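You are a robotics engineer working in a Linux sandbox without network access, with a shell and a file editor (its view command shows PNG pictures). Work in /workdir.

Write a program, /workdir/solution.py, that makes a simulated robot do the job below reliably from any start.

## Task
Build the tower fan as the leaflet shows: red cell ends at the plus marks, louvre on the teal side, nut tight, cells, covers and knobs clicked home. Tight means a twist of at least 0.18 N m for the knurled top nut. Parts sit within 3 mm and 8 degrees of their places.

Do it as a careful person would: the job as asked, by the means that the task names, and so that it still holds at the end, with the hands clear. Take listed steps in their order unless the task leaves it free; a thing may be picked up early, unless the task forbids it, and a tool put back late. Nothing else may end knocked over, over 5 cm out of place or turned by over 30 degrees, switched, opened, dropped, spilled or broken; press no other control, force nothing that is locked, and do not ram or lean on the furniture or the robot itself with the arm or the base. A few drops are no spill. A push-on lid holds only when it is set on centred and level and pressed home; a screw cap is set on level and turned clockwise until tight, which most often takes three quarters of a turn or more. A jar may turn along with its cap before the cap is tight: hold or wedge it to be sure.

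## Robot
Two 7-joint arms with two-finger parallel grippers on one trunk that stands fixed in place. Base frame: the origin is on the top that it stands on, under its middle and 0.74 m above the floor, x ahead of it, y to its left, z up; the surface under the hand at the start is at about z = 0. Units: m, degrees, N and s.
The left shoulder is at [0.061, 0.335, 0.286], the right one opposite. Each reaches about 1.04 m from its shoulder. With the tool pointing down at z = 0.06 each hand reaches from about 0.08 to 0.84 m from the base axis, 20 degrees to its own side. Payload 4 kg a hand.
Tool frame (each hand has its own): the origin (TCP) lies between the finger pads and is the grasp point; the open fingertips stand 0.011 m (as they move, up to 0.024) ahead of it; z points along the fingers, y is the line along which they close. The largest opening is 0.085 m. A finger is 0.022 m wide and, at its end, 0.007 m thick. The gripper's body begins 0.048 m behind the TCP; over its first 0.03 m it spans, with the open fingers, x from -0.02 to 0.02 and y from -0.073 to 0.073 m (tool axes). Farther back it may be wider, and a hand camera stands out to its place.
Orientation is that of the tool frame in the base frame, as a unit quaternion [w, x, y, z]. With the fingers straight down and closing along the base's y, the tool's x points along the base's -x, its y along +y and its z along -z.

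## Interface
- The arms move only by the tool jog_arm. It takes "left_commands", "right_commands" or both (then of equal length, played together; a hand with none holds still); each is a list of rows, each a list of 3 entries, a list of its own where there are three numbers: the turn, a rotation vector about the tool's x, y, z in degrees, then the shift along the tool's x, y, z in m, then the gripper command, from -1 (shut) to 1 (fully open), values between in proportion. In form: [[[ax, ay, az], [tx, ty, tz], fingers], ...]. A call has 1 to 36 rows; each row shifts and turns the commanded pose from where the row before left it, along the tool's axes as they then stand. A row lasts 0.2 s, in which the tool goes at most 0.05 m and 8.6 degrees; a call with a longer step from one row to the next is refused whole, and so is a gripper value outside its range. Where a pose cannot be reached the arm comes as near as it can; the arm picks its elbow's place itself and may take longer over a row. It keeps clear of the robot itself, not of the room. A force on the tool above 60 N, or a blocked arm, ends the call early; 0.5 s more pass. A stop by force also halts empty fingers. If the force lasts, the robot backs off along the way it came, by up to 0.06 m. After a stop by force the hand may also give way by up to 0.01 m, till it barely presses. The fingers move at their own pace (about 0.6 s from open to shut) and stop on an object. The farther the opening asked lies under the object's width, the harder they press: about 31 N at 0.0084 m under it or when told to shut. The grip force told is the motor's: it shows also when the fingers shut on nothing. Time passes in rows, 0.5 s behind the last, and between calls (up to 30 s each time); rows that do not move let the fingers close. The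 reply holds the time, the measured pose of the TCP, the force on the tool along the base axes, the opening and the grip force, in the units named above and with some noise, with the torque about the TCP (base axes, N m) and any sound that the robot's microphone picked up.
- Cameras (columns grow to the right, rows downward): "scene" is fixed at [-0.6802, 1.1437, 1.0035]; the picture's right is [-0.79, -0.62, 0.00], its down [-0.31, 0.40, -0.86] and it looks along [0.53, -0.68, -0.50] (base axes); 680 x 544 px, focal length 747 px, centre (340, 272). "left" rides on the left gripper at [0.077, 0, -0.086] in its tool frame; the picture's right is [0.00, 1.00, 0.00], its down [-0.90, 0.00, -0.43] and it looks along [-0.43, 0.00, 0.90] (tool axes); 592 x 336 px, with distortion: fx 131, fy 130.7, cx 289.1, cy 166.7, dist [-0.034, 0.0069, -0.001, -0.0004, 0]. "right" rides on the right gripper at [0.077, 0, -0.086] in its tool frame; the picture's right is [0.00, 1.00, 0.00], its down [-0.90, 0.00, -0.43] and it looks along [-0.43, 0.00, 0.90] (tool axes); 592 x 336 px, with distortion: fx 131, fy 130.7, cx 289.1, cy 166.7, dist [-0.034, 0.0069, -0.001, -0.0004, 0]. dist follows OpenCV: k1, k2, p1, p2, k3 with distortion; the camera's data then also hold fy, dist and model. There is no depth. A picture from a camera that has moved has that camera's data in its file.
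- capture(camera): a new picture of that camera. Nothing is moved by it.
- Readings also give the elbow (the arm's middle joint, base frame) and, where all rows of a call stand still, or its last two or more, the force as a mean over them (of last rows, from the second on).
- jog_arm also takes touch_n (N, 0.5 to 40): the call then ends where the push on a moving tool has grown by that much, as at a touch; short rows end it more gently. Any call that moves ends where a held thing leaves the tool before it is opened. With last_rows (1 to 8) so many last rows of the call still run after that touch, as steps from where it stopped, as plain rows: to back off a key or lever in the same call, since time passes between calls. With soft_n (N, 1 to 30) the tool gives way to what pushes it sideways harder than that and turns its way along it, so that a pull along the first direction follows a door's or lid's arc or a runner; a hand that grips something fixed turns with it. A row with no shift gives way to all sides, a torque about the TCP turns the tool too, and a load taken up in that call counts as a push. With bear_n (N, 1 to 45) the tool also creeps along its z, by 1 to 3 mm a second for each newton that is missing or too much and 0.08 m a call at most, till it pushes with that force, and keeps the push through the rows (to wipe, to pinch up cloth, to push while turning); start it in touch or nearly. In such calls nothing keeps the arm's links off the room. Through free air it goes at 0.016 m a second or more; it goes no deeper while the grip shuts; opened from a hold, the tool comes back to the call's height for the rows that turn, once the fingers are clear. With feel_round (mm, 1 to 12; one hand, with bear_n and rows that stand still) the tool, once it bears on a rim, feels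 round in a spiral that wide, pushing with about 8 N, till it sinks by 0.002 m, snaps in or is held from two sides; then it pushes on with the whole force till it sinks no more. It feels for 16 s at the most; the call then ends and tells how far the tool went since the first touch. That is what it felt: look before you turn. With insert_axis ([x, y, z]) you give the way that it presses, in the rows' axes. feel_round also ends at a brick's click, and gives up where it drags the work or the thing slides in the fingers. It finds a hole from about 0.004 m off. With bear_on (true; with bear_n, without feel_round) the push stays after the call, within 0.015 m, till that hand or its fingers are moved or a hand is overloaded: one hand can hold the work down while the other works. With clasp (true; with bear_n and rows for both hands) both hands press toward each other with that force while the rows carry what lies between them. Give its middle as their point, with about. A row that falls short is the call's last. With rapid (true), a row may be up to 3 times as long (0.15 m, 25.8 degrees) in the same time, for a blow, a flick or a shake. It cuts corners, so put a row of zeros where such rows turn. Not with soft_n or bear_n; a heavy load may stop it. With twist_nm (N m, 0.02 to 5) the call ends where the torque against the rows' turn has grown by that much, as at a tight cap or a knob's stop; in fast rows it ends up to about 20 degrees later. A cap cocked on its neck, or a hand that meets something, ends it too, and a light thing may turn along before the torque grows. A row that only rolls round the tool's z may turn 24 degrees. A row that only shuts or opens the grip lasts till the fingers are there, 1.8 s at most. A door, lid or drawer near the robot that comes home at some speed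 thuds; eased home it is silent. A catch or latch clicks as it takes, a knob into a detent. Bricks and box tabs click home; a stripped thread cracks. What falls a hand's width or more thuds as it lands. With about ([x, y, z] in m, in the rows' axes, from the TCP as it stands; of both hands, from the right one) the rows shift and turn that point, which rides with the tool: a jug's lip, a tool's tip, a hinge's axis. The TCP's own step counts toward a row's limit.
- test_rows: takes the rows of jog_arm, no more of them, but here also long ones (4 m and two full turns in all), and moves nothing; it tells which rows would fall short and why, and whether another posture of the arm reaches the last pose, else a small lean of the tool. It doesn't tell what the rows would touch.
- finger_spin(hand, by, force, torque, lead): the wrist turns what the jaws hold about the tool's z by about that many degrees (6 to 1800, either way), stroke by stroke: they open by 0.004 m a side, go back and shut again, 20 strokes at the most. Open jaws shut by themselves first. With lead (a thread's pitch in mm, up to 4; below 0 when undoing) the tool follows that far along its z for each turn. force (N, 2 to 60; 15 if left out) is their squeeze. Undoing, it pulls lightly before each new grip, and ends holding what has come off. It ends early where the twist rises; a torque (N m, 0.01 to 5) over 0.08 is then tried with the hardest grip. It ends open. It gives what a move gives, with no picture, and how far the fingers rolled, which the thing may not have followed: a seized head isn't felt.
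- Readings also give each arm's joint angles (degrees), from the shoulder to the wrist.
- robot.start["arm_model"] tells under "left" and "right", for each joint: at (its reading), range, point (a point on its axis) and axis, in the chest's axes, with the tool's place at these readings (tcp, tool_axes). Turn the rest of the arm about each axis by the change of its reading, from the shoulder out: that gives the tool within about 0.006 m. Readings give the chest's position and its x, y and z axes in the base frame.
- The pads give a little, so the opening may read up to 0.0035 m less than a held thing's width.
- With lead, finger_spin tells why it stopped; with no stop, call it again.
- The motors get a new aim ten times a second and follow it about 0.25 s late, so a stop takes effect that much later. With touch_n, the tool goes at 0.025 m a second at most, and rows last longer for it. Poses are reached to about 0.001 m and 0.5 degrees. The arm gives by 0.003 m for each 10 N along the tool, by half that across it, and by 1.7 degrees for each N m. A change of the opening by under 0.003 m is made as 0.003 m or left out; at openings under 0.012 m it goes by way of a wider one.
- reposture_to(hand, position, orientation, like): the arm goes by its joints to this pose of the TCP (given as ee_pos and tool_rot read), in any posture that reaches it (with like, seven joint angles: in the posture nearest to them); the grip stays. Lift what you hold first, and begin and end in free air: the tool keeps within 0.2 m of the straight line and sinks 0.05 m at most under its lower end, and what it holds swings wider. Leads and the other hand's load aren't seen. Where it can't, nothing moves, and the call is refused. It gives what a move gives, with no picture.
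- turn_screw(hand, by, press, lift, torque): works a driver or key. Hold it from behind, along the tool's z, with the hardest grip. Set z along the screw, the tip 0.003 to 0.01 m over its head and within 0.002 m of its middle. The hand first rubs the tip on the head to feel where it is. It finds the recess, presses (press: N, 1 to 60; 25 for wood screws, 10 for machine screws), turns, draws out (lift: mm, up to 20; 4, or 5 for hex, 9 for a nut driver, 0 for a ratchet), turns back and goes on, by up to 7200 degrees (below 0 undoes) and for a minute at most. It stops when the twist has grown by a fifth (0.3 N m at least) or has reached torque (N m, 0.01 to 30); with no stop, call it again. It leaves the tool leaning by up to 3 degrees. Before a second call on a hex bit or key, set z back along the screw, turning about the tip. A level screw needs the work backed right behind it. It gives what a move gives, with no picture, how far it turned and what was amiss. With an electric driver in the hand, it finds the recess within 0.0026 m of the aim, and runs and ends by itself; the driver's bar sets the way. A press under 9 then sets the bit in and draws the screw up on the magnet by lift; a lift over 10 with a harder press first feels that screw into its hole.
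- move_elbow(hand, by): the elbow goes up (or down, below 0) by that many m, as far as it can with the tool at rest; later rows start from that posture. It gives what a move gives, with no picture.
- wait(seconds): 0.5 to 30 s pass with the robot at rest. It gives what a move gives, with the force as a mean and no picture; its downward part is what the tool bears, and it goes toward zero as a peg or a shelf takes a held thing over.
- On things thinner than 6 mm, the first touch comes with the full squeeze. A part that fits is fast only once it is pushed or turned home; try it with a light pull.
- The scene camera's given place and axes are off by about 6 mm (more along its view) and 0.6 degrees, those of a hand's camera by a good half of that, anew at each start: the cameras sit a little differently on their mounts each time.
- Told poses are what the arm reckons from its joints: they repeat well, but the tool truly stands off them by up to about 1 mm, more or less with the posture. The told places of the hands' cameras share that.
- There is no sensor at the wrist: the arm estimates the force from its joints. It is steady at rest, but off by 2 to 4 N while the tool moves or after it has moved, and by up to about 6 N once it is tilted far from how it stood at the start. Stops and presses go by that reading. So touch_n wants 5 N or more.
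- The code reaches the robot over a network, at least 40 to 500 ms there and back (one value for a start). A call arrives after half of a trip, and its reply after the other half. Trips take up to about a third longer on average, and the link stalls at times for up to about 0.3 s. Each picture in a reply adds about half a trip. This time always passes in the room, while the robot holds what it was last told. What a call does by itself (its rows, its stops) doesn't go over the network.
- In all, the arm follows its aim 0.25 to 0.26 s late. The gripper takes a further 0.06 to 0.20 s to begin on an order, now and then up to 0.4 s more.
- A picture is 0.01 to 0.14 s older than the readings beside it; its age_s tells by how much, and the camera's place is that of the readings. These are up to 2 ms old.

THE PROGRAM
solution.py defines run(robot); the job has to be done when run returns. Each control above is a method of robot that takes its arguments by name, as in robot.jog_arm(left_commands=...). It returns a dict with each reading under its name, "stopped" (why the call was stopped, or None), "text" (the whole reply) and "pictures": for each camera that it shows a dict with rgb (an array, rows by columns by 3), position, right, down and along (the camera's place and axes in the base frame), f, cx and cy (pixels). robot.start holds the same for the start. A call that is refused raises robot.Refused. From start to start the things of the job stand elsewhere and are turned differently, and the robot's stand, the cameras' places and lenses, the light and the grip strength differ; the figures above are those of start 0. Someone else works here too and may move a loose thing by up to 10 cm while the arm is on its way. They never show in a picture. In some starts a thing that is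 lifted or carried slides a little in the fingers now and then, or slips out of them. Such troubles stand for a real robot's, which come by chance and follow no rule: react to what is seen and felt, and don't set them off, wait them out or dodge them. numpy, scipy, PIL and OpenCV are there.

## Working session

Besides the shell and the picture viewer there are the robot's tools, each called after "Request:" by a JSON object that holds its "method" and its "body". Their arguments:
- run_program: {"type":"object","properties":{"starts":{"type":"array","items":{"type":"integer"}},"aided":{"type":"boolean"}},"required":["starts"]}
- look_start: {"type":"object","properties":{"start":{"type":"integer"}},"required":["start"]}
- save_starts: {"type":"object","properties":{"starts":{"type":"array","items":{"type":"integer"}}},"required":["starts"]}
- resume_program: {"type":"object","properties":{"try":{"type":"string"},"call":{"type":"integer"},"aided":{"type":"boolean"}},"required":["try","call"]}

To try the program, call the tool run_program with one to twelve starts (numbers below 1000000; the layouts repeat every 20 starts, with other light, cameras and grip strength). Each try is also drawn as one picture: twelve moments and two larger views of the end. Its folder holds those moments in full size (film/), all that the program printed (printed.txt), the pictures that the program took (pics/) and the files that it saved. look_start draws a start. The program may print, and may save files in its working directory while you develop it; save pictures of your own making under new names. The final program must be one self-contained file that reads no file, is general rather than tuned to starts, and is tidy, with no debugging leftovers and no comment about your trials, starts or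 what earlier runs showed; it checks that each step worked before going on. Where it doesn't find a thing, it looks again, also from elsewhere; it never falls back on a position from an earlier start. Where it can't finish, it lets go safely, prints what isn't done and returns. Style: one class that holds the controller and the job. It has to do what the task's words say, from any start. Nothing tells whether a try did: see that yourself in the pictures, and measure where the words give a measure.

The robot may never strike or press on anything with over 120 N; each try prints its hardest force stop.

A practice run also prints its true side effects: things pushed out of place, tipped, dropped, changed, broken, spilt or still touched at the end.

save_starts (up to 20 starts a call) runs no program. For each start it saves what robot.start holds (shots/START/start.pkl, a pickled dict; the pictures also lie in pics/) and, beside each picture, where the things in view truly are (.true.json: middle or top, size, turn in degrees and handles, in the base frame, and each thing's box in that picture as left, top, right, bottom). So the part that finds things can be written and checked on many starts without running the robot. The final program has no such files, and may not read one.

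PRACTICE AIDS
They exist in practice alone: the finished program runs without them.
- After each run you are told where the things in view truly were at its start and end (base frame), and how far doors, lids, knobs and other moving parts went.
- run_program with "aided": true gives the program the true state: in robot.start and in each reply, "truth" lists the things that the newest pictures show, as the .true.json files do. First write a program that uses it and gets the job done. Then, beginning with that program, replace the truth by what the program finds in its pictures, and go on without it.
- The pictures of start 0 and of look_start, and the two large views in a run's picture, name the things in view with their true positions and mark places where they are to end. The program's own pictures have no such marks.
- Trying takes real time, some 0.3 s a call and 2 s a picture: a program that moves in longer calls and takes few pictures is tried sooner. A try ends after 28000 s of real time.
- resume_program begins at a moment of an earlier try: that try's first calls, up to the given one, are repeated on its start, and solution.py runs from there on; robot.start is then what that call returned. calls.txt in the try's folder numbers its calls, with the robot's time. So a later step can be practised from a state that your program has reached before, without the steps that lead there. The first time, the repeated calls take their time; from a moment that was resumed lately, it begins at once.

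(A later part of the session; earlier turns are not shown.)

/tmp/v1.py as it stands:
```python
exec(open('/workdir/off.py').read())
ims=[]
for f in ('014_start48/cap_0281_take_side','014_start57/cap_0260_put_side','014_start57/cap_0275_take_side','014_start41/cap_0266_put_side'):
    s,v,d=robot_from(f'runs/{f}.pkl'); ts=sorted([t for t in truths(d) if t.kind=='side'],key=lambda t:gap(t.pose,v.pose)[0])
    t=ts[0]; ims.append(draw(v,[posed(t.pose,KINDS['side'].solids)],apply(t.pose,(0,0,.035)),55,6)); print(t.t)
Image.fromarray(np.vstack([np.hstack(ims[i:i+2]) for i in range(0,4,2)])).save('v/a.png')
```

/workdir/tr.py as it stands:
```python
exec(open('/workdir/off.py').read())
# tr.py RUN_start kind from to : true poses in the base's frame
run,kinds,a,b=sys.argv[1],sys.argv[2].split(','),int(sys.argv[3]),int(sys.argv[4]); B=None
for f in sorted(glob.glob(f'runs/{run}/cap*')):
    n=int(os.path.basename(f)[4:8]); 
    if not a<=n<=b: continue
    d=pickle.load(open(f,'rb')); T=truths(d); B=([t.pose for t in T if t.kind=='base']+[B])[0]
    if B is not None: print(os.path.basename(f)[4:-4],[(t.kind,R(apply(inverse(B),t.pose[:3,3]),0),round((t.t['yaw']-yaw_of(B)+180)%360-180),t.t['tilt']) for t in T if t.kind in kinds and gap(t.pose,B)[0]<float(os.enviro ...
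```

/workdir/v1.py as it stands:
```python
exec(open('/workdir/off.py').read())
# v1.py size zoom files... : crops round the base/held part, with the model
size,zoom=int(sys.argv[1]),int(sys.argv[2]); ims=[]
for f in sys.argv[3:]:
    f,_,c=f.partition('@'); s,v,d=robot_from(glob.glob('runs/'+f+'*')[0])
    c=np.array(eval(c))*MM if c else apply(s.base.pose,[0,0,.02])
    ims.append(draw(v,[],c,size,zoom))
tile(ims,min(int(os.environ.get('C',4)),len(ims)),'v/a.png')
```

```bash
cd /workdir && export OMP_NUM_THREADS=1; D=.3 python tr.py 020_start110 mesh,side,louvre 388 416 | sed 's/\.0//g; s/,//g' | cut -c1-190; grep -h "pressed \(mesh\|louvre\|side\|plate\)" runs/0{16,19,20}*/log.txt | awk '{a[$2]=a[$2]" "$5} END{for(k in a) print k, a[k]}' | cut -c1-330; C=3 python v1.py 75 3 020_start110/cap_0391@[204,40,130] 020_start110/cap_0395@[204,40,100] 020_start110/cap_0402@[204,40,100]
```

```text
0388_put_mesh [('side' [-28 0 73] -180 0) ('side' [29 0 73] 0 0) ('mesh' [0 24 243] 0 0)]
0391_put_mesh [('side' [-28 0 73] -180 0) ('side' [29 0 73] 0 0) ('mesh' [1 23 196] 0 0)]
0395_put_mesh [('side' [-29 -0 73] -180 0) ('side' [29 0 73] 0 0) ('louvre' [0 -22 73] 0 0) ('mesh' [-0 22 103] 0 0)]
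0402_press_mesh [('side' [-29 -0 73] -180 0) ('side' [29 0 73] 0 0) ('louvre' [0 -22 73] 0 0) ('mesh' [1 23 73] 0 0)]
0413_take_plate [('side' [-28 0 73] -180 0) ('side' [29 0 73] 0 0) ('louvre' [0 -22 73] 0 0) ('mesh' [-26 23 160] 150 90)]
louvre  -3.8 0.3 -0.3 -0.6 0.2 0.0 -1.5 -1.1 -0.9 -1.4 0.8 -0.2 -0.2 -0.1 -0.8 -0.4 -0.6 -0.3 -0.9 -1.5 0.4 -1.0 -0.5 0.3 -0.6 -1.3 -0.5 -1.0 -0.2
side  0.8 -2.3 -0.7 -1.6 0.6 0.4 -1.1 0.5 0.3 0.3 0.1 -1.1 0.1 0.2 -1.2 -1.4 0.5 -0.0 -0.8 -0.4 -1.3 -1.3 0.4 0.2 -1.1 0.2 0.3 -1.0 -0.3 0.2 -0.3 -0.3 -0.2 -0.4 -1.1 -1.0 -0.1 0.3 -1.3 -0.5 -1.3 -1.1 -0.9 -0.1 -0.1 -0.3 -0.8 0.3 -0.1 0.0 -1.0 0.9 -1.0 -1.4 0.5 0.3 -0.7 -1.2 0.3 -0.8
plate  0.4 0.4 0.4 -0.4 0.5 0.5 0.4 0.4 -0.2 -0.0 0.1 0.1 -0.5 -1.2 0.2 -1.4 0.0 0.6 -0.3 -0.0 -1.2 0.5 0.6 0.6 0.1 0.6 0.8 -1.0
mesh  0.3 -0.4 0.6 0.1 -0.2 -1.3 -1.3 -1.3 -1.5 -1.3 -0.9 -0.0 0.1 -0.6 -0.9 -1.6 -0.9 -1.1 -2.5 -1.0 -1.3 -0.1 0.0 -0.7 -1.5 0.1 -1.4 -0.5
```

View /workdir/v/a.png

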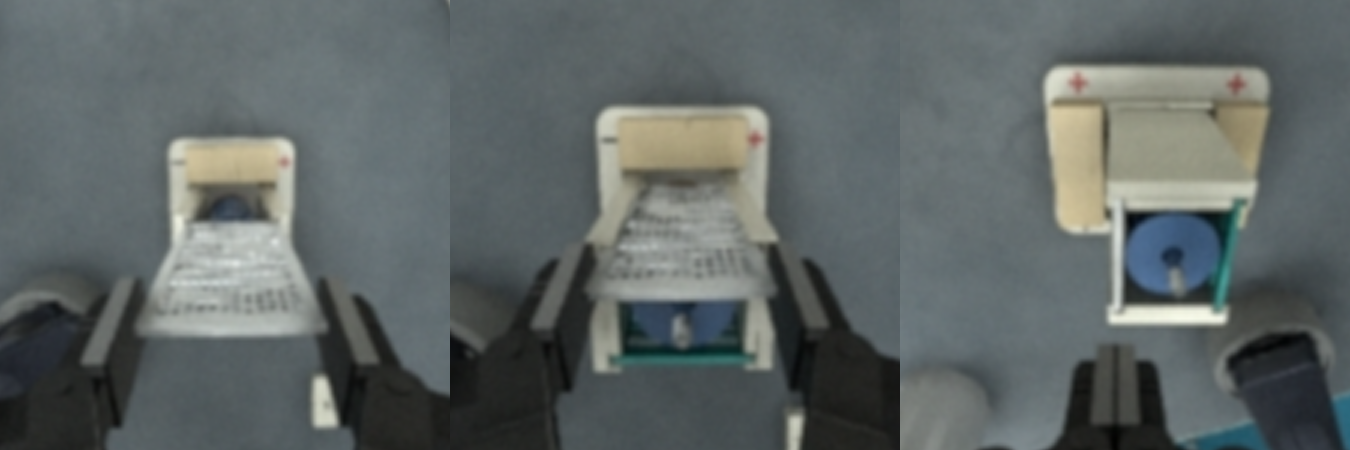

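```bash
cd /workdir && ls && wc -l src/*.py && cat src/o_job.py
```

```text
__pycache__
build.sh
c1.py
c2.py
c3.py
c4.py
c5.py
cal15L.npy
cand.py
d1.py
dd.py
dev.py
dev.sh
e1.py
f1.py
f2.py
f3.py
fl.py
h1.py
h2.py
h3.py
h4.py
h5.py
hb.py
hb2.py
ins.py
k1.py
k2.py
lay.py
lg.sh
lib0.py
mont.py
n1.py
off.py
p1.py
p2.py
pics
pl.py
rep.sh
runs
s1.py
s2.py
s3.py
s4.py
s5.py
s6.py
s7.py
s8.py
seg.sh
shots
solution.py
src
src_v1
src_v2
src_v3
src_v4
src_v5
st.py
start0
sub.py
t1.py
t2.py
t3.py
t4.py
t5.py
t6.py
t7.py
t8.py
t9.py
tails
tr.py
v
v1.py
ver.py
   184 src/a_geometry.py
   129 src/b_shapes.py
   177 src/c_parts.py
   140 src/d_planning.py
   232 src/e_edges.py
   184 src/f_finding.py
   184 src/g_strays.py
   203 src/k_motion.py
   256 src/l_sight.py
    68 src/m_plan.py
   126 src/n_handling.py
   215 src/o_job.py
     4 src/z_run.py
  2102 total

    # ------------------------------------------------------------ building a part in

    def line_up(self, step):
        """Brings the part in hand to just over its way in, by sight. Gives the height at which the hand is clear."""
        hold, hand = self.held, self.held.hand
        for _ in range(3):
            way = self.carry_to([raised(self.base.pose @ step.seat, step.release)])
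            seat = inverse(self.base.pose) @ raised(way.poses[-1], -step.release) @ hold.in_hand
            view = self.look(hand)
            if self.check_hold(view) & self.check_host(self.base, view):
                break
        else:
            raise Setback("the base keeps moving")
        goal = raised(self.base.pose @ seat, step.entry + 6 * MM) @ inverse(hold.in_hand)
        for _ in range(3):
            self.move(hand, raised(goal, max(self.aim[hand][2, 3] - goal[2, 3], 0)))
            if not self.jog(hand, goal, touch_n=10, rest=2):
                early = self.load_pose()[2, 3] - (self.base.pose @ seat)[2, 3] - step.entry
                hold.grasped = inverse(self.tool(hand)) @ raised(self.load_pose(), -early)
                self.move(hand, raised(self.aim[hand], 8 * MM), rest=2)
            view = self.look(hand)
            if not self.check_hold(view) & self.check_host(self.base, view):
                raise Setback("the part and the base are no longer lined up")
            goal = raised(self.base.pose @ seat, step.entry + 6 * MM) @ inverse(hold.in_hand)
            length, angle = gap(self.aim[hand], goal)
            if length < 2.5 * MM and angle < 1.5:
                break
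        self.move(hand, goal, rest=1)
        return way.poses[0][2, 3]

    def insert(self, step):
        """Lowers the part into its guides. If it meets a rim, it feels for them or is tried a little to one side."""
        hand, home = self.held.hand, (self.base.pose @ step.seat)[2, 3]
        start, self.clicked = self.aim[hand], False
        for offset in itertools.islice(self.pecks, len(PECKS)):
            self.move(hand, raised(self.aim[hand], start[2, 3] - self.aim[hand][2, 3]),
                      shifted(start, self.base.pose[:3, 0] * offset * MM))
            if step.kind == "cell":
                self.lower(home + step.release + MM, 5.5, 0.001)
            elif not self.sink(step):
                self.jog(hand, rest=2, bear_n=12, feel_round=4, insert_axis=(-self.aim[hand][2, :3]).tolist())
                self.sink(step)
            if not self.check_hold(self.look(hand), 0):
                raise Setback(f"the {step.name} has tipped in the fingers")
            if self.is_inside(step):
                return
        raise Setback(f"the {step.name} does not go in")

    def sink(self, step):
        """Lowers the part in hand toward its seat till it meets something. Whether it is then inside its guides."""
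        self.lower((self.base.pose @ step.seat)[2, 3] + step.release + MM, FIRM if step.kind == "knob" else 8, 0.004)
        return self.is_inside(step)

    def is_inside(self, step):
        return self.clicked or self.load_pose()[2, 3] < (self.base.pose @ step.seat)[2, 3] + step.slack

    def approach(self, part, poses, costs, opening):
        """Brings a hand over one of some poses (in the base's frame) at a part in its seat. The hand and its way."""
        for _ in range(3):
            paths = [way_down(at) for at in self.base.pose @ poses]
            ways = {hand: best_way(self.arms[hand], paths, hand_beads(opening), self.obstacles(hand, part, resting=True),
                                   self.joints(hand), costs) for hand in HANDS}
            hand = min(filter(ways.get, HANDS), key=lambda side: ways[side].cost, default=None)
            path = self.hover(hand, part, opening, ways[hand]) if hand else None
            if path is not None:
                self.move(hand, path[1])
                return hand, path
        raise Setback(f"the {part.step.name} cannot be reached")

    def press(self, part, force):
        """Presses on a part in its seat with the shut fingers. Gives how far over its place it then sits."""
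        hand, path = self.approach(part, *presses(part.step), 0)
        self.move(hand, raised(path[-1], max(part.step.slack, 0.03)))
        self.jog(hand, raised(path[-1], -force * GIVE - 5 * MM), touch_n=force, pace=0.002)
        excess = self.tool(hand)[2, 3] - path[-1][2, 3]
        self.move(hand, path[1], pace=0.015)
        self.move(hand, path[0])
        return excess

    def press_home(self, part):
        """Presses a part till it clicks, or till it is down if it has no catch."""
        step = part.step
        for force in (step.push, min(step.push + 10, HARDEST)):
            excess = self.press(part, force)
            if excess < -3.5 * MM:
                raise self.lost(part, "is not in its place")
            if self.clicked if step.push == CLICK else excess < 2.5 * MM:
                return
        self.jammed = not self.jammed
        if self.jammed:
            raise self.lost(part, "does not go home")
        self.seat(part, raised(step.seat, excess))
        raise Setback(f"the {step.name} has to come out again")

    def twist(self, hand, by, torque):
        """Turns the nut on, and gives the twist that it has met."""
        self.jaws[hand] = loosened(KINDS["nut"].grips[0].width)
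        text = self.order("finger_spin", hand=hand, by=by, force=20, torque=torque, lead=1.0)["text"]
        self.aim[hand] = self.tool(hand)
        slipping = re.search(r"at about ([\d.]+) N m", text)
        return torque if "rose to the torque" in text else float(slipping[1]) if slipping else 0.0

    def tighten(self, nut):
        """Runs the nut down its thread, then tightens it till it has twice met the twist that it needs."""
        grip = KINDS["nut"].grips[0]
        poses = np.array([raised(nut.seat, 2.5 * MM) @ turn @ grip.pose for turn in ROUND])
        hand, path = self.approach(nut, poses, 0, loosened(grip.width))
        twists = []
        for _ in range(20):
            spot = frame(path[-1][:3, 3], pointing_down(yaw_of(self.aim[hand])))
            if not self.jog(hand, spot, touch_n=15, rest=1):
                raise self.lost(nut, "does not sit on its thread")
            twists.append(self.twist(hand, 120, NUT_TORQUE) if any(twists) else self.twist(hand, 360, NUT_TORQUE_LIGHT))
            if self.opening(hand) < grip.width / 2:
                raise self.lost(nut, "is not on the rod")
            if sum(twist > NUT_TORQUE_NEEDED for twist in twists) == 2:
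                return self.move(hand, raised(self.aim[hand], HOVER), pace=0.015)
        raise Setback("the nut does not get tight")

    def seat(self, part, seat, step=None):
        """Takes note that a part sits on the base; with a step, in its place."""
        part.host, part.seat, part.step, part.pose = self.base, seat, step, self.base.pose @ seat

    def seated(self, step):
        return next((thing for thing in self.things if thing.step is step), None)

    def build_in(self, step):
        if not self.seated(step):
            if not self.held:
                self.fetch(step)
            part, clear = self.held.part, self.line_up(step)
            self.insert(step)
            if step.kind == "nut":
                self.twist(self.held.hand, 360, NUT_TORQUE_LIGHT)
            self.seat(part, step.seat, step)
            self.let_go(clear)
        if step.kind == "nut":
            self.tighten(self.seated(step))
        elif step.push:
            self.press_home(self.seated(step))

    # ------------------------------------------------------------ the job

    def make_room(self):
        """Moves the base, as little as will do, if the hands lack room round it."""
        if self.roomy is not None and gap(self.roomy, self.base.pose)[0] < 0.02:
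            return
        self.roomy = self.base.pose
        if self.has_room(self.base.pose, 3.5):
            return
        places = self.free_places(self.base, -0.01)[0]
        places = places[np.argsort(np.linalg.norm(places - self.base.pose[:2, 3], axis=1))][::3]
        for limit, (x, y) in itertools.product((2, 3.5), places):
            goal = standing(x, y, LEEWAY, yaw_of(self.base.pose))
            if self.has_room(goal, limit) and self.take([self.base], [goal]):
                self.roomy = goal
                return self.set_down([goal])

    def rise(self):
        """Lifts both hands straight up, clear of everything on the table."""
        for hand in HANDS:
            goal = raised(self.aim[hand], max(0.34 - self.aim[hand][2, 3], 0))
            goal[0, 3] = min(goal[0, 3], 0.4)
            self.jog(hand, raised(self.aim[hand], goal[2, 3] - self.aim[hand][2, 3]), goal, pace=0.02)

    def recover(self):
        """Gets the hands clear after a setback. A part in hand gets two more tries, else all is looked at afresh."""
        self.rise()
        if self.held:
            self.held.setbacks += 1
            if self.held.setbacks < 3 and self.held.part is not self.base:
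                return
            self.put_aside()
        if self.walls_seen:
            self.look_again()
            self.make_room()

    def persist(self, name, action, *arguments):
        """Tries an action until it works, a few times at most."""
        self.clicked, self.jammed, self.pecks = False, False, itertools.cycle(PECKS)
        for arm in self.arms.values():
            arm.shunned.clear()
        for attempt in range(12):
            try:
                if attempt:
                    self.recover()
                return action(*arguments)
            except Setback as setback:
                print(f"{name}: {setback}")
        raise Setback(f"{name} failed")

    def withdraw(self):
        """Puts down what is still in hand and takes both hands out of the way."""
        for _ in range(3):
            with suppress(Setback):
                self.rise()
                if self.held:
                    self.put_aside()
                for hand in HANDS:
                    self.travel(hand, self.rests[hand])
                return

    def build(self):
        todo = list(STEPS)
        try:
            self.rise()
            self.persist("looking round", self.get_bearings)
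            self.persist("making room", self.make_room)
            while todo:
                self.persist(todo[0].name, self.build_in, todo[0])
                todo.pop(0)
        except Setback:
            print("Not done:", ", ".join(step.name for step in todo))
        self.withdraw()
```

```bash
cd /workdir && cat src/c_parts.py src/k_motion.py
```

```text
# ---------------------------------------------------------------- the fan's parts
# The base's frame has its origin on the table, x toward the plus marks and the teal strip toward -y.
# Any other part's frame has its origin in the part's middle and z up as the part is built in.
# A kind has its shape (solids), the turns that leave it the same, the grips that build it in, the ways it can
# lie (rests), more that it takes up (extras), and coloured spots to know it by.

Grip = namedtuple("Grip", "pose width cost")
Kind = namedtuple("Kind", "colour solids turns grips rests extras spots", defaults=[[], []])
Step = namedtuple("Step", "name kind seat entry slack release push spot")


def grips(width, low, yaws, pitches, cost=0.0, ahead=0):
    """Grips across `width` whose pads reach down to `low`, `ahead` of the part's middle (mm)."""
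    result = []
    for yaw, pitch in itertools.product(yaws, pitches):
        rotation, lean = pointing_down(yaw, pitch), np.sin(np.radians(pitch))
        tip = spin(EZ, yaw) @ np.array([10 * lean + ahead, 0, low + 11 * abs(lean)]) * MM
        pose = frame(tip - rotation[:, 2] * fingertip(width * MM), rotation)
        result.append(Grip(pose, width * MM, cost + (pitch / 60) ** 2))
    return result


def flat_grips(width, depth, yaws):
    """Grips that take a lying panel near its end, by a corner of the pads that reaches `depth` past its middle."""
    result = []
    for pitch in (48, 56, 64, -28, -36, -46, -58):
        corner = 10 * abs(np.sin(np.radians(pitch))) + 11 * np.cos(np.radians(pitch))
        result += grips(width, 33, yaws, (pitch,), 2, np.sign(pitch) * (depth - corner))
    return result


def upright_turns(count):
    return [standing(0, 0, 0, yaw) for yaw in np.arange(count) * 360 / count]


def either_way_up(poses, axis):
    return poses + [pose @ frame(rotation=spin(axis, 180)) for pose in poses]


ROUND, TWOFOLD, KEYED = upright_turns(24), upright_turns(2), upright_turns(1)
LENGTHWISE, CROSSWISE = (0, 180), (90, 270)
LEANS = (0, 12, -12, 24, -24, 36, -36, 48, -48, 60)
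ROD_LEANS = (0, -35, -42, 55, 62)
SPARE_LEANS = (0, 24, -24, -30, 36, -36, -42, 48, 54, 60, 66)
UP, OVER, ON_SIDE, ON_END = np.eye(3), spin(EX, 180), spin(EX, 90), spin(EY, 90)
PANEL = slab(55, 3, (-58.5, 58.5))
PANEL_GRIPS = grips(55, 38, CROSSWISE, LEANS) + flat_grips(55, 2.5, CROSSWISE)
GROOVES = [slab(0.2, 4.2, (-59, 59), 0, -5, y) for y in (-22.3, 22.3)]
RACKED = [("side", standing(-75 * MM, 0, 65 * MM, 180)), ("side", standing(-25 * MM, 0, 65 * MM))] + [
    (kind, frame((56 * MM, y * MM, 64.5 * MM), spin(EX, -3))) for kind, y in (("louvre", -21), ("mesh", 27))]
KINDS = {
    "base": Kind("white", [slab(108, 132, (2, 13.7), 12), peg(5.9, (13.7, 151.4))], ROUND,
                 grips(6, 122, (0,), (0, -45, 45)) + grips(6, 135, (0,), (0, -45, 45), 0.5), [UP],
                 [block((21.3 * s, 36.5 * s), (-30.3, 30.3), (13, 27)) for s in (-1, 1)]
                 + [block((-38, 38), (-68, -60), (0, 15))],
                 [("teal", slab(70, 12, (9, 11), y=-65))]),
    "rack": Kind("dark", [slab(189, 75, (0, 6))], KEYED, [], [UP],
                 [slab(24, 44, (6, 24), x=x) for x in (-75, -25)] + [slab(44, 16, (6, 24), 0, 56, y) for y in (-24, 24)]),
    "cell": Kind("green", [tube((-0.0325, 0, 0), (0.0325, 0, 0), 0.0088)], KEYED,
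                 grips(18, -7, LENGTHWISE, LEANS + (30, -30)), [UP], spots=[("red", slab(10, 16, (0, 6), x=27))]),
    "cover": Kind("cream", [slab(75, 29, (-11, 11))], TWOFOLD,
                  grips(29, -6, LENGTHWISE, LEANS + (30, -30)), [UP, ON_SIDE, ON_END, OVER]),
    "motor": Kind("dark", [peg(39.5, (-8.5, 8.5))], either_way_up(ROUND, EX),
                  grips(40, -4, (0,), ROD_LEANS), [UP, ON_END], spots=[("black", peg(7, (7.5, 8.5)))]),
    "drum": Kind("blue", [peg(39, (-15.5, 15.5))], either_way_up(ROUND, EX), grips(39, -10, (0,), ROD_LEANS), [UP, ON_END]),
    "side": Kind("white", [slab(10, 54, (-59, 59))] + GROOVES, either_way_up(KEYED, EX),
                 grips(54, 30, (0,), LEANS) + grips(54, 30, (180,), LEANS, 0.3) + flat_grips(54, 4.5, LENGTHWISE),
                 [UP, ON_END, ON_END.T, ON_SIDE]),
    "louvre": Kind("teal", [PANEL], either_way_up(TWOFOLD, EX), PANEL_GRIPS, [ON_SIDE]),
    "mesh": Kind("pale", [PANEL], either_way_up(TWOFOLD, EX), PANEL_GRIPS, [ON_SIDE]),
    "plate": Kind("white", [slab(75, 58, (-8.5, 2.2))], TWOFOLD, grips(58, -8, LENGTHWISE, LEANS),
                  [UP, ON_END, OVER, spin(EX, 163)],
                  [peg(4, (2.2, 11), x) for x in (-26, 26)] + [slab(60, 44, (-11, -8.5))]),
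    "nut": Kind("pale", [peg(24.2, (-1.5, 10)), peg(15, (-10, -1.5))], ROUND, grips(25, 0, (0,), (0,)),
                [UP, ON_END, OVER, spin(EY, 61)]),
    "knob": Kind("teal", [peg(14.8, (-7, 7))], ROUND, grips(16, -4, (0,), LEANS[:7]), [UP, ON_END, OVER]),
}


def bulk(thing):
    """All that a thing takes up where it is."""
    return posed(thing.pose, KINDS[thing.kind].solids + KINDS[thing.kind].extras)


def carrying(name, riders):
    """The base or the rack as one shape with the parts (kind and seat) that it carries."""
    kind = KINDS[name]
    shapes = [(KINDS[rider].colour, posed(seat, KINDS[rider].solids)) for rider, seat in riders]
    return kind._replace(solids=kind.solids + [solid for _, solids in shapes for solid in solids],
                         spots=kind.spots or [(colour, solids[0]) for colour, solids in shapes])


def limits_of(solids):
    """The lowest and the highest corner of the box round some solids."""
    reach = np.array([np.abs(solid.pose[:3, :3]) @ solid.half for solid in solids])
    middles = np.array([solid.pose[:3, 3] for solid in solids])
    return (middles - reach).min(0), (middles + reach).max(0)


def resting(kind, rotation):
    """The pose of a thing that rests on the table at the origin."""
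    pose = frame(rotation=rotation)
    return raised(pose, -limits_of(posed(pose, kind.solids + kind.extras))[0][2])


def righted(kind, pose):
    """The pose the right way up, if the thing is the same either way up."""
    return max((pose @ turn for turn in kind.turns), key=lambda turned: turned[2, 2].round(1))


def nearest_rest(part):
    """The rest that is most like how a part lies, and by how many degrees they differ."""
    kind = KINDS[part.kind]
    cosines = [max(rest[2] @ (part.pose @ turn)[2, :3] for turn in kind.turns) for rest in kind.rests]
    return kind.rests[np.argmax(cosines)], np.degrees(np.arccos(min(max(cosines), 1)))


def spare_grips(part):
    """Grips of all sorts on a part as it lies."""
    kind, rest = KINDS[part.kind], frame(rotation=nearest_rest(part)[0])
    low, high = np.divide(limits_of(posed(rest, kind.solids[:1])), MM)
    floor = limits_of(posed(rest, kind.solids + kind.extras))[0][2] / MM
    depth = max(floor + min(2, (high[2] - floor) / 2 - 2.5), high[2] - 20)
    result = []
    for across, yaws in ((1, LENGTHWISE), (0, CROSSWISE)):
        width, end = high[across] - low[across], high[1 - across] - 14
        if width < WIDEST / MM - 6:
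            for ahead in (0, 5, -5) if end < 12 else (0, end, -end):
                result += grips(width, depth, yaws, SPARE_LEANS, 0.3 * bool(ahead) + width / 150, ahead)
    return [grip._replace(pose=inverse(rest) @ grip.pose) for grip in result]


def step(name, kind, place, entry, slack, yaw=0, release=0, push=0, spot=(0, 0)):
    """Lengths in mm. A part meets the tower `entry` over its place, and is inside its guides at `slack` over it.

    It is let go `release` over its place, then pressed with `push` N on its top, at `spot` from its middle.
    """
    seat = standing(*np.multiply(place, MM), yaw)
    return Step(name, kind, seat, entry * MM, slack * MM, release * MM, push, np.multiply(spot, MM))


CLICK, FIRM, HARDEST = 34, 14, 40
STEPS = [
    step("first cell", "cell", (0, -46.1, 23), 14, 7.5, push=CLICK),
    step("second cell", "cell", (0, 46.1, 23), 14, 7.5, push=CLICK),
    step("first cover", "cover", (0, -46.1, 25), 19, 6, push=CLICK),
    step("second cover", "cover", (0, 46.1, 25), 19, 6, push=CLICK),
    step("ring motor", "motor", (0, 0, 23), 138, 18, release=10),
    step("first drum", "drum", (0, 0, 48), 120, 8),
    step("second drum", "drum", (0, 0, 80), 88, 8),
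    step("third drum", "drum", (0, 0, 112), 56, 8),
    step("first side", "side", (29, 0, 73), 13, 5, push=FIRM),
    step("second side", "side", (-29, 0, 73), 13, 5, yaw=180, push=FIRM),
    step("louvre", "louvre", (0, -22.4, 72.5), 118, 40, release=30, push=FIRM, spot=(0, -1)),
    step("mesh", "mesh", (0, 22.4, 72.5), 118, 40, release=30, push=FIRM, spot=(0, 1)),
    step("top plate", "plate", (0, 0, 137), 24, 3.5, push=FIRM, spot=(0, 21)),
    step("nut", "nut", (0, 0, 149.5), 13, 9.5, release=5),
    step("first knob", "knob", (26.1, 0, 146.5), 9, 4.5, push=CLICK, spot=(2, 0)),
    step("second knob", "knob", (-26.1, 0, 146.5), 9, 4.5, push=CLICK, spot=(-2, 0)),
]


def presses(step):
    """Poses of the shut fingers, in the base's frame, that rest on a part in its seat, and what each costs.

    A knob jams unless the fingertips lie flat on it.
    """
    spot = step.seat[:3, 3] + (*step.spot, limits_of(KINDS[step.kind].solids)[1][2])
    yaws, pitches = (range(0, 360, 15), (0,)) if step.kind == "knob" else (LENGTHWISE, LEANS)
    poses, costs = [], []
    for yaw, pitch in itertools.product(yaws, pitches):
        rotation = pointing_down(yaw, pitch)
        poses.append(frame(spot + rotation @ (np.sign(pitch) * 10.5 * MM, 0, -fingertip(0)), rotation))
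        costs.append((pitch / 45) ** 2)
    return np.array(poses), np.array(costs)


# ---------------------------------------------------------------- the controller and the job

# Places for the left hand to look from (x, y, yaw, pitch); the right hand's are their mirror images.
LOOKOUTS = [(0.28, 0.10, 0, 10), (0.13, 0.12, 0, -15), (0.29, 0.42, 0, 10), (0.12, 0.57, 60, 0)]
MORE_LOOKOUTS = [(-0.05, 0.55, 130, 0), (-0.03, 0.18, 200, 0), (0.25, 0.25, 0, 0)]
SEARCH_ORDER = ("cover", "plate", "cell", "drum", "motor", "knob", "side", "louvre", "mesh", "nut")
PLAIN, SURE, DOUBTFUL = 0.6, 0.45, 0.3  # scores of sightings
# How far a part may be off in the fingers (tool axes, mm and degrees): off the table, out of the rack, after slides.
SQUARE_HOLD, LEANING_HOLD = (0.8, 0.4, 0.7, 0.4, 0.4, 0.4), (0.8, 0.4, 0.7, 0.5, 1.5, 0.5)
SLID_HOLDS = (2.5, 0.5, 2.5, 0.5, 3, 0.5), (5, 0.5, 5, 0.5, 12, 0.5)
# The same for a part that is to be taken up (the room's axes).
RACKED_SPREAD, ASKEW_SPREAD = (0.5, 0.5, 0.3, 0.3, 0.3, 0.5), (1, 1, 0.1, 0.1, 0.1, 1)
GIVE = 0.55 * MM  # how far a press is aimed past its spot, for each newton
PECKS = (0, 2, -2, 3.5, -3.5)  # mm along the base at which a part is tried in its guides
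NUT_TORQUE_LIGHT, NUT_TORQUE_NEEDED, NUT_TORQUE = 0.07, 0.2, 0.25


class Setback(Exception):
    """A move or a step did not work out; it may be tried anew."""


class Refusal(Setback):
    """The robot would not make a move."""


class Thing:
    """A thing in the room. One that sits in the rack or on the base has that as its host, and a seat there.

    A part that has been put in its place also has its step.
    """

    def __init__(self, kind, pose, host=None, seat=None):
        self.kind, self.pose, self.host, self.seat, self.step = kind, pose, host, seat, None

    @property
    def askew(self):
        """Whether it is a loose part that does not simply stand on the table."""
        height = self.pose[2, 3] - resting(KINDS[self.kind], UP)[2, 3]
        return self.kind in SEARCH_ORDER and not self.host and (tilt_of(self.pose) > 3 or abs(height) > 2 * MM)


class FanBuilder:
    def __init__(self, robot):
        self.robot, self.state = robot, robot.start
        chest = np.array(robot.start["chest position"])
        self.arms = {hand: arm_from_model(robot.start["arm_model"][hand], chest) for hand in HANDS}
        self.bias = {hand: np.zeros(3) for hand in HANDS}
        self.aim = {hand: self.tool(hand) for hand in HANDS}
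        self.jaws = {hand: WIDEST for hand in HANDS}
        self.mounts = {hand: np.zeros(6) for hand in HANDS}
        self.rng = np.random.default_rng(0)
        self.things, self.base, self.held, self.last_seen = [], None, None, {}
        self.roomy = None
        self.clicked, self.jammed, self.pecks = False, False, None
        self.room, self.walls_seen, self.surveyed = list(UNSEEN_ROOM), False, False
        self.rests = {hand: self.rest_posture(hand) for hand in HANDS}

    # ------------------------------------------------------------ readings and simple moves

    def order(self, control, **arguments):
        try:
            self.state = getattr(self.robot, control)(**arguments)
        except self.robot.Refused as refusal:
            raise Refusal(f"{control} was refused: {refusal}")
        for sound in re.findall(r"\b(snap|click|pop)\b", self.state["text"]):
            self.clicked = sound != "pop"
        hold = self.held
        if hold and not self.jaws[hold.hand] and (
                "left the tool" in (self.state["stopped"] or "") or self.opening(hold.hand) < hold.width - 6 * MM):
            hold.part.pose = self.load_pose()
            self.held, self.aim[hold.hand] = None, self.tool(hold.hand)
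            raise self.lost(hold.part, "has left the fingers")
        return self.state

    def forget(self, part):
        """Forgets a part, but for where it was last."""
        if part.kind in SEARCH_ORDER:
            self.things.remove(part)
            self.last_seen[part.kind] = part.pose[:3, 3]

    def lost(self, part, how):
        """Forgets a part, and gives the setback that tells why."""
        self.forget(part)
        return Setback(f"the {part.kind} {how}")

    def joints(self, hand):
        return np.radians(self.state[hand + "_joint angles"])

    def told(self, hand):
        w, x, y, z = self.state[hand + "_tool_rot"]
        return frame(self.state[hand + "_ee_pos"], Rotation.from_quat([x, y, z, w]).as_matrix())

    def tool(self, hand):
        """The tool's pose as the hand's camera would have it."""
        return shifted(self.told(hand), self.bias[hand])

    def opening(self, hand):
        return self.state[hand + "_gripper_width"]

    def force(self, hand):
        return np.array(self.state[hand + "_contact_force"])

    def jog(self, hand, *poses, pace=0.035, rest=0, **options):
        """Straight moves through the poses, `pace` m a row, then `rest` still rows. True unless it was stopped."""
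        fingers = float(2 * self.jaws[hand] / WIDEST - 1)
        track = [self.aim[hand]]
        for pose in poses:
            start, (length, angle) = track[-1], gap(track[-1], pose)
            count = int(max(length / pace, angle / 8.4)) + 1
            track += [blend(start, pose, (k + 1) / count) for k in range(count)]
        track += track[-1:] * rest
        steps = [inverse(a) @ b for a, b in zip(track, track[1:])]
        rows = [[np.degrees(rotation_vector(s[:3, :3])).tolist(), s[:3, 3].tolist(), fingers] for s in steps]
        for first in range(0, len(rows), 36):
            if self.order("jog_arm", **{hand + "_commands": rows[first:first + 36]}, **options)["stopped"]:
                self.aim[hand] = self.tool(hand)
                return False
        self.aim[hand] = self.tool(hand) if "bear_n" in options or "soft_n" in options else track[-1]
        return True

    def move(self, hand, *poses, **options):
        """A jog that has to arrive."""
        if not self.jog(hand, *poses, **options):
            raise Setback(f"the {hand} hand was stopped: {self.state['stopped']}")
        length, angle = gap(self.tool(hand), self.aim[hand])
        if length > 4 * MM or angle > 3:
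            raise Setback(f"the {hand} hand fell short")

    def set_jaws(self, hand, opening):
        self.jaws[hand] = float(np.clip(opening, 0, WIDEST))
        self.jog(hand, rest=2)

    # ------------------------------------------------------------ travel

    def obstacles(self, hand, *ignored, resting=False):
        """What an arm must keep clear of, with the other arm where it is or at rest."""
        other = HANDS[1 - HANDS.index(hand)]
        solids = self.room + MAST + [column(self.arms[hand])]
        solids += arm_solids(self.arms[other], self.rests[other] if resting else self.joints(other))
        return solids + self.others(*ignored)

    def others(self, *ignored):
        """The solids of all things but those named and the one in hand."""
        ignored += (self.held.part, *self.riders(self.held.part)) if self.held else ()
        return [solid for thing in self.things if thing not in ignored for solid in bulk(thing)]

    def beads(self, hand):
        beads = hand_beads(self.opening(hand))
        if self.held and self.held.hand == hand:
            beads = np.vstack([beads_in(posed(self.held.in_hand, self.shape_of(self.held.part).solids)), beads])
        return beads

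    def travel(self, hand, joints, more_obstacles=()):
        """Takes the arm to a posture through free air, by another route if the robot refuses one."""
        arm, solids, beads = self.arms[hand], self.obstacles(hand) + list(more_obstacles), self.beads(hand)
        for attempt in range(4):
            if self.stands_at(hand, joints):
                return
            route = find_route(arm, self.joints(hand), joints, solids, beads, self.rng, direct=not attempt)
            if route is None:
                break
            with suppress(Refusal):
                for posture, start in zip(route, [self.joints(hand)] + route):
                    track = tool_track(arm, start, posture)
                    if can_trace(arm, self.joints(hand), track, posture, solids):
                        self.jog(hand, *track, pace=0.049)
                    else:
                        self.swing(hand, start)
                    self.swing(hand, posture)
                return
        arm.shunned.append(joints)
        raise Refusal(f"the {hand} arm finds no free way")

    def stands_at(self, hand, joints):
        both = np.array([joints, self.joints(hand)])
        points, _, rotation = forward(self.arms[hand], both)
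        length, angle = gap(*tool_poses(points, rotation))
        return (length < 4 * MM and angle < 2 and np.linalg.norm(points[0, 3] - points[1, 3]) < 0.05
                and np.abs(both[0] - both[1]).max() < 0.6)

    def swing(self, hand, joints):
        """Goes by the joints to a posture."""
        if self.stands_at(hand, joints):
            return
        pose = tool_pose(self.arms[hand], joints)
        x, y, z, w = Rotation.from_matrix(pose[:3, :3]).as_quat()
        self.order("reposture_to", hand=hand, position=pose[:3, 3].tolist(), orientation=[w, x, y, z],
                   like=np.degrees(joints).tolist())
        self.aim[hand] = self.tool(hand)
        if self.state["stopped"]:
            raise Setback(f"the {hand} arm was stopped: {self.state['stopped']}")

    def rest_posture(self, hand):
        side = 1 if hand == "left" else -1
        pose = frame((0.33, 0.5 * side, 0.4), pointing_down(30 * side))
        joints = postures(self.arms[hand], pose[None], (0,))[1]
        return joints[np.argmax(joints[:, 5])]

    def make_way_for(self, hand):
        other = HANDS[1 - HANDS.index(hand)]
        self.travel(other, self.rests[other])
```

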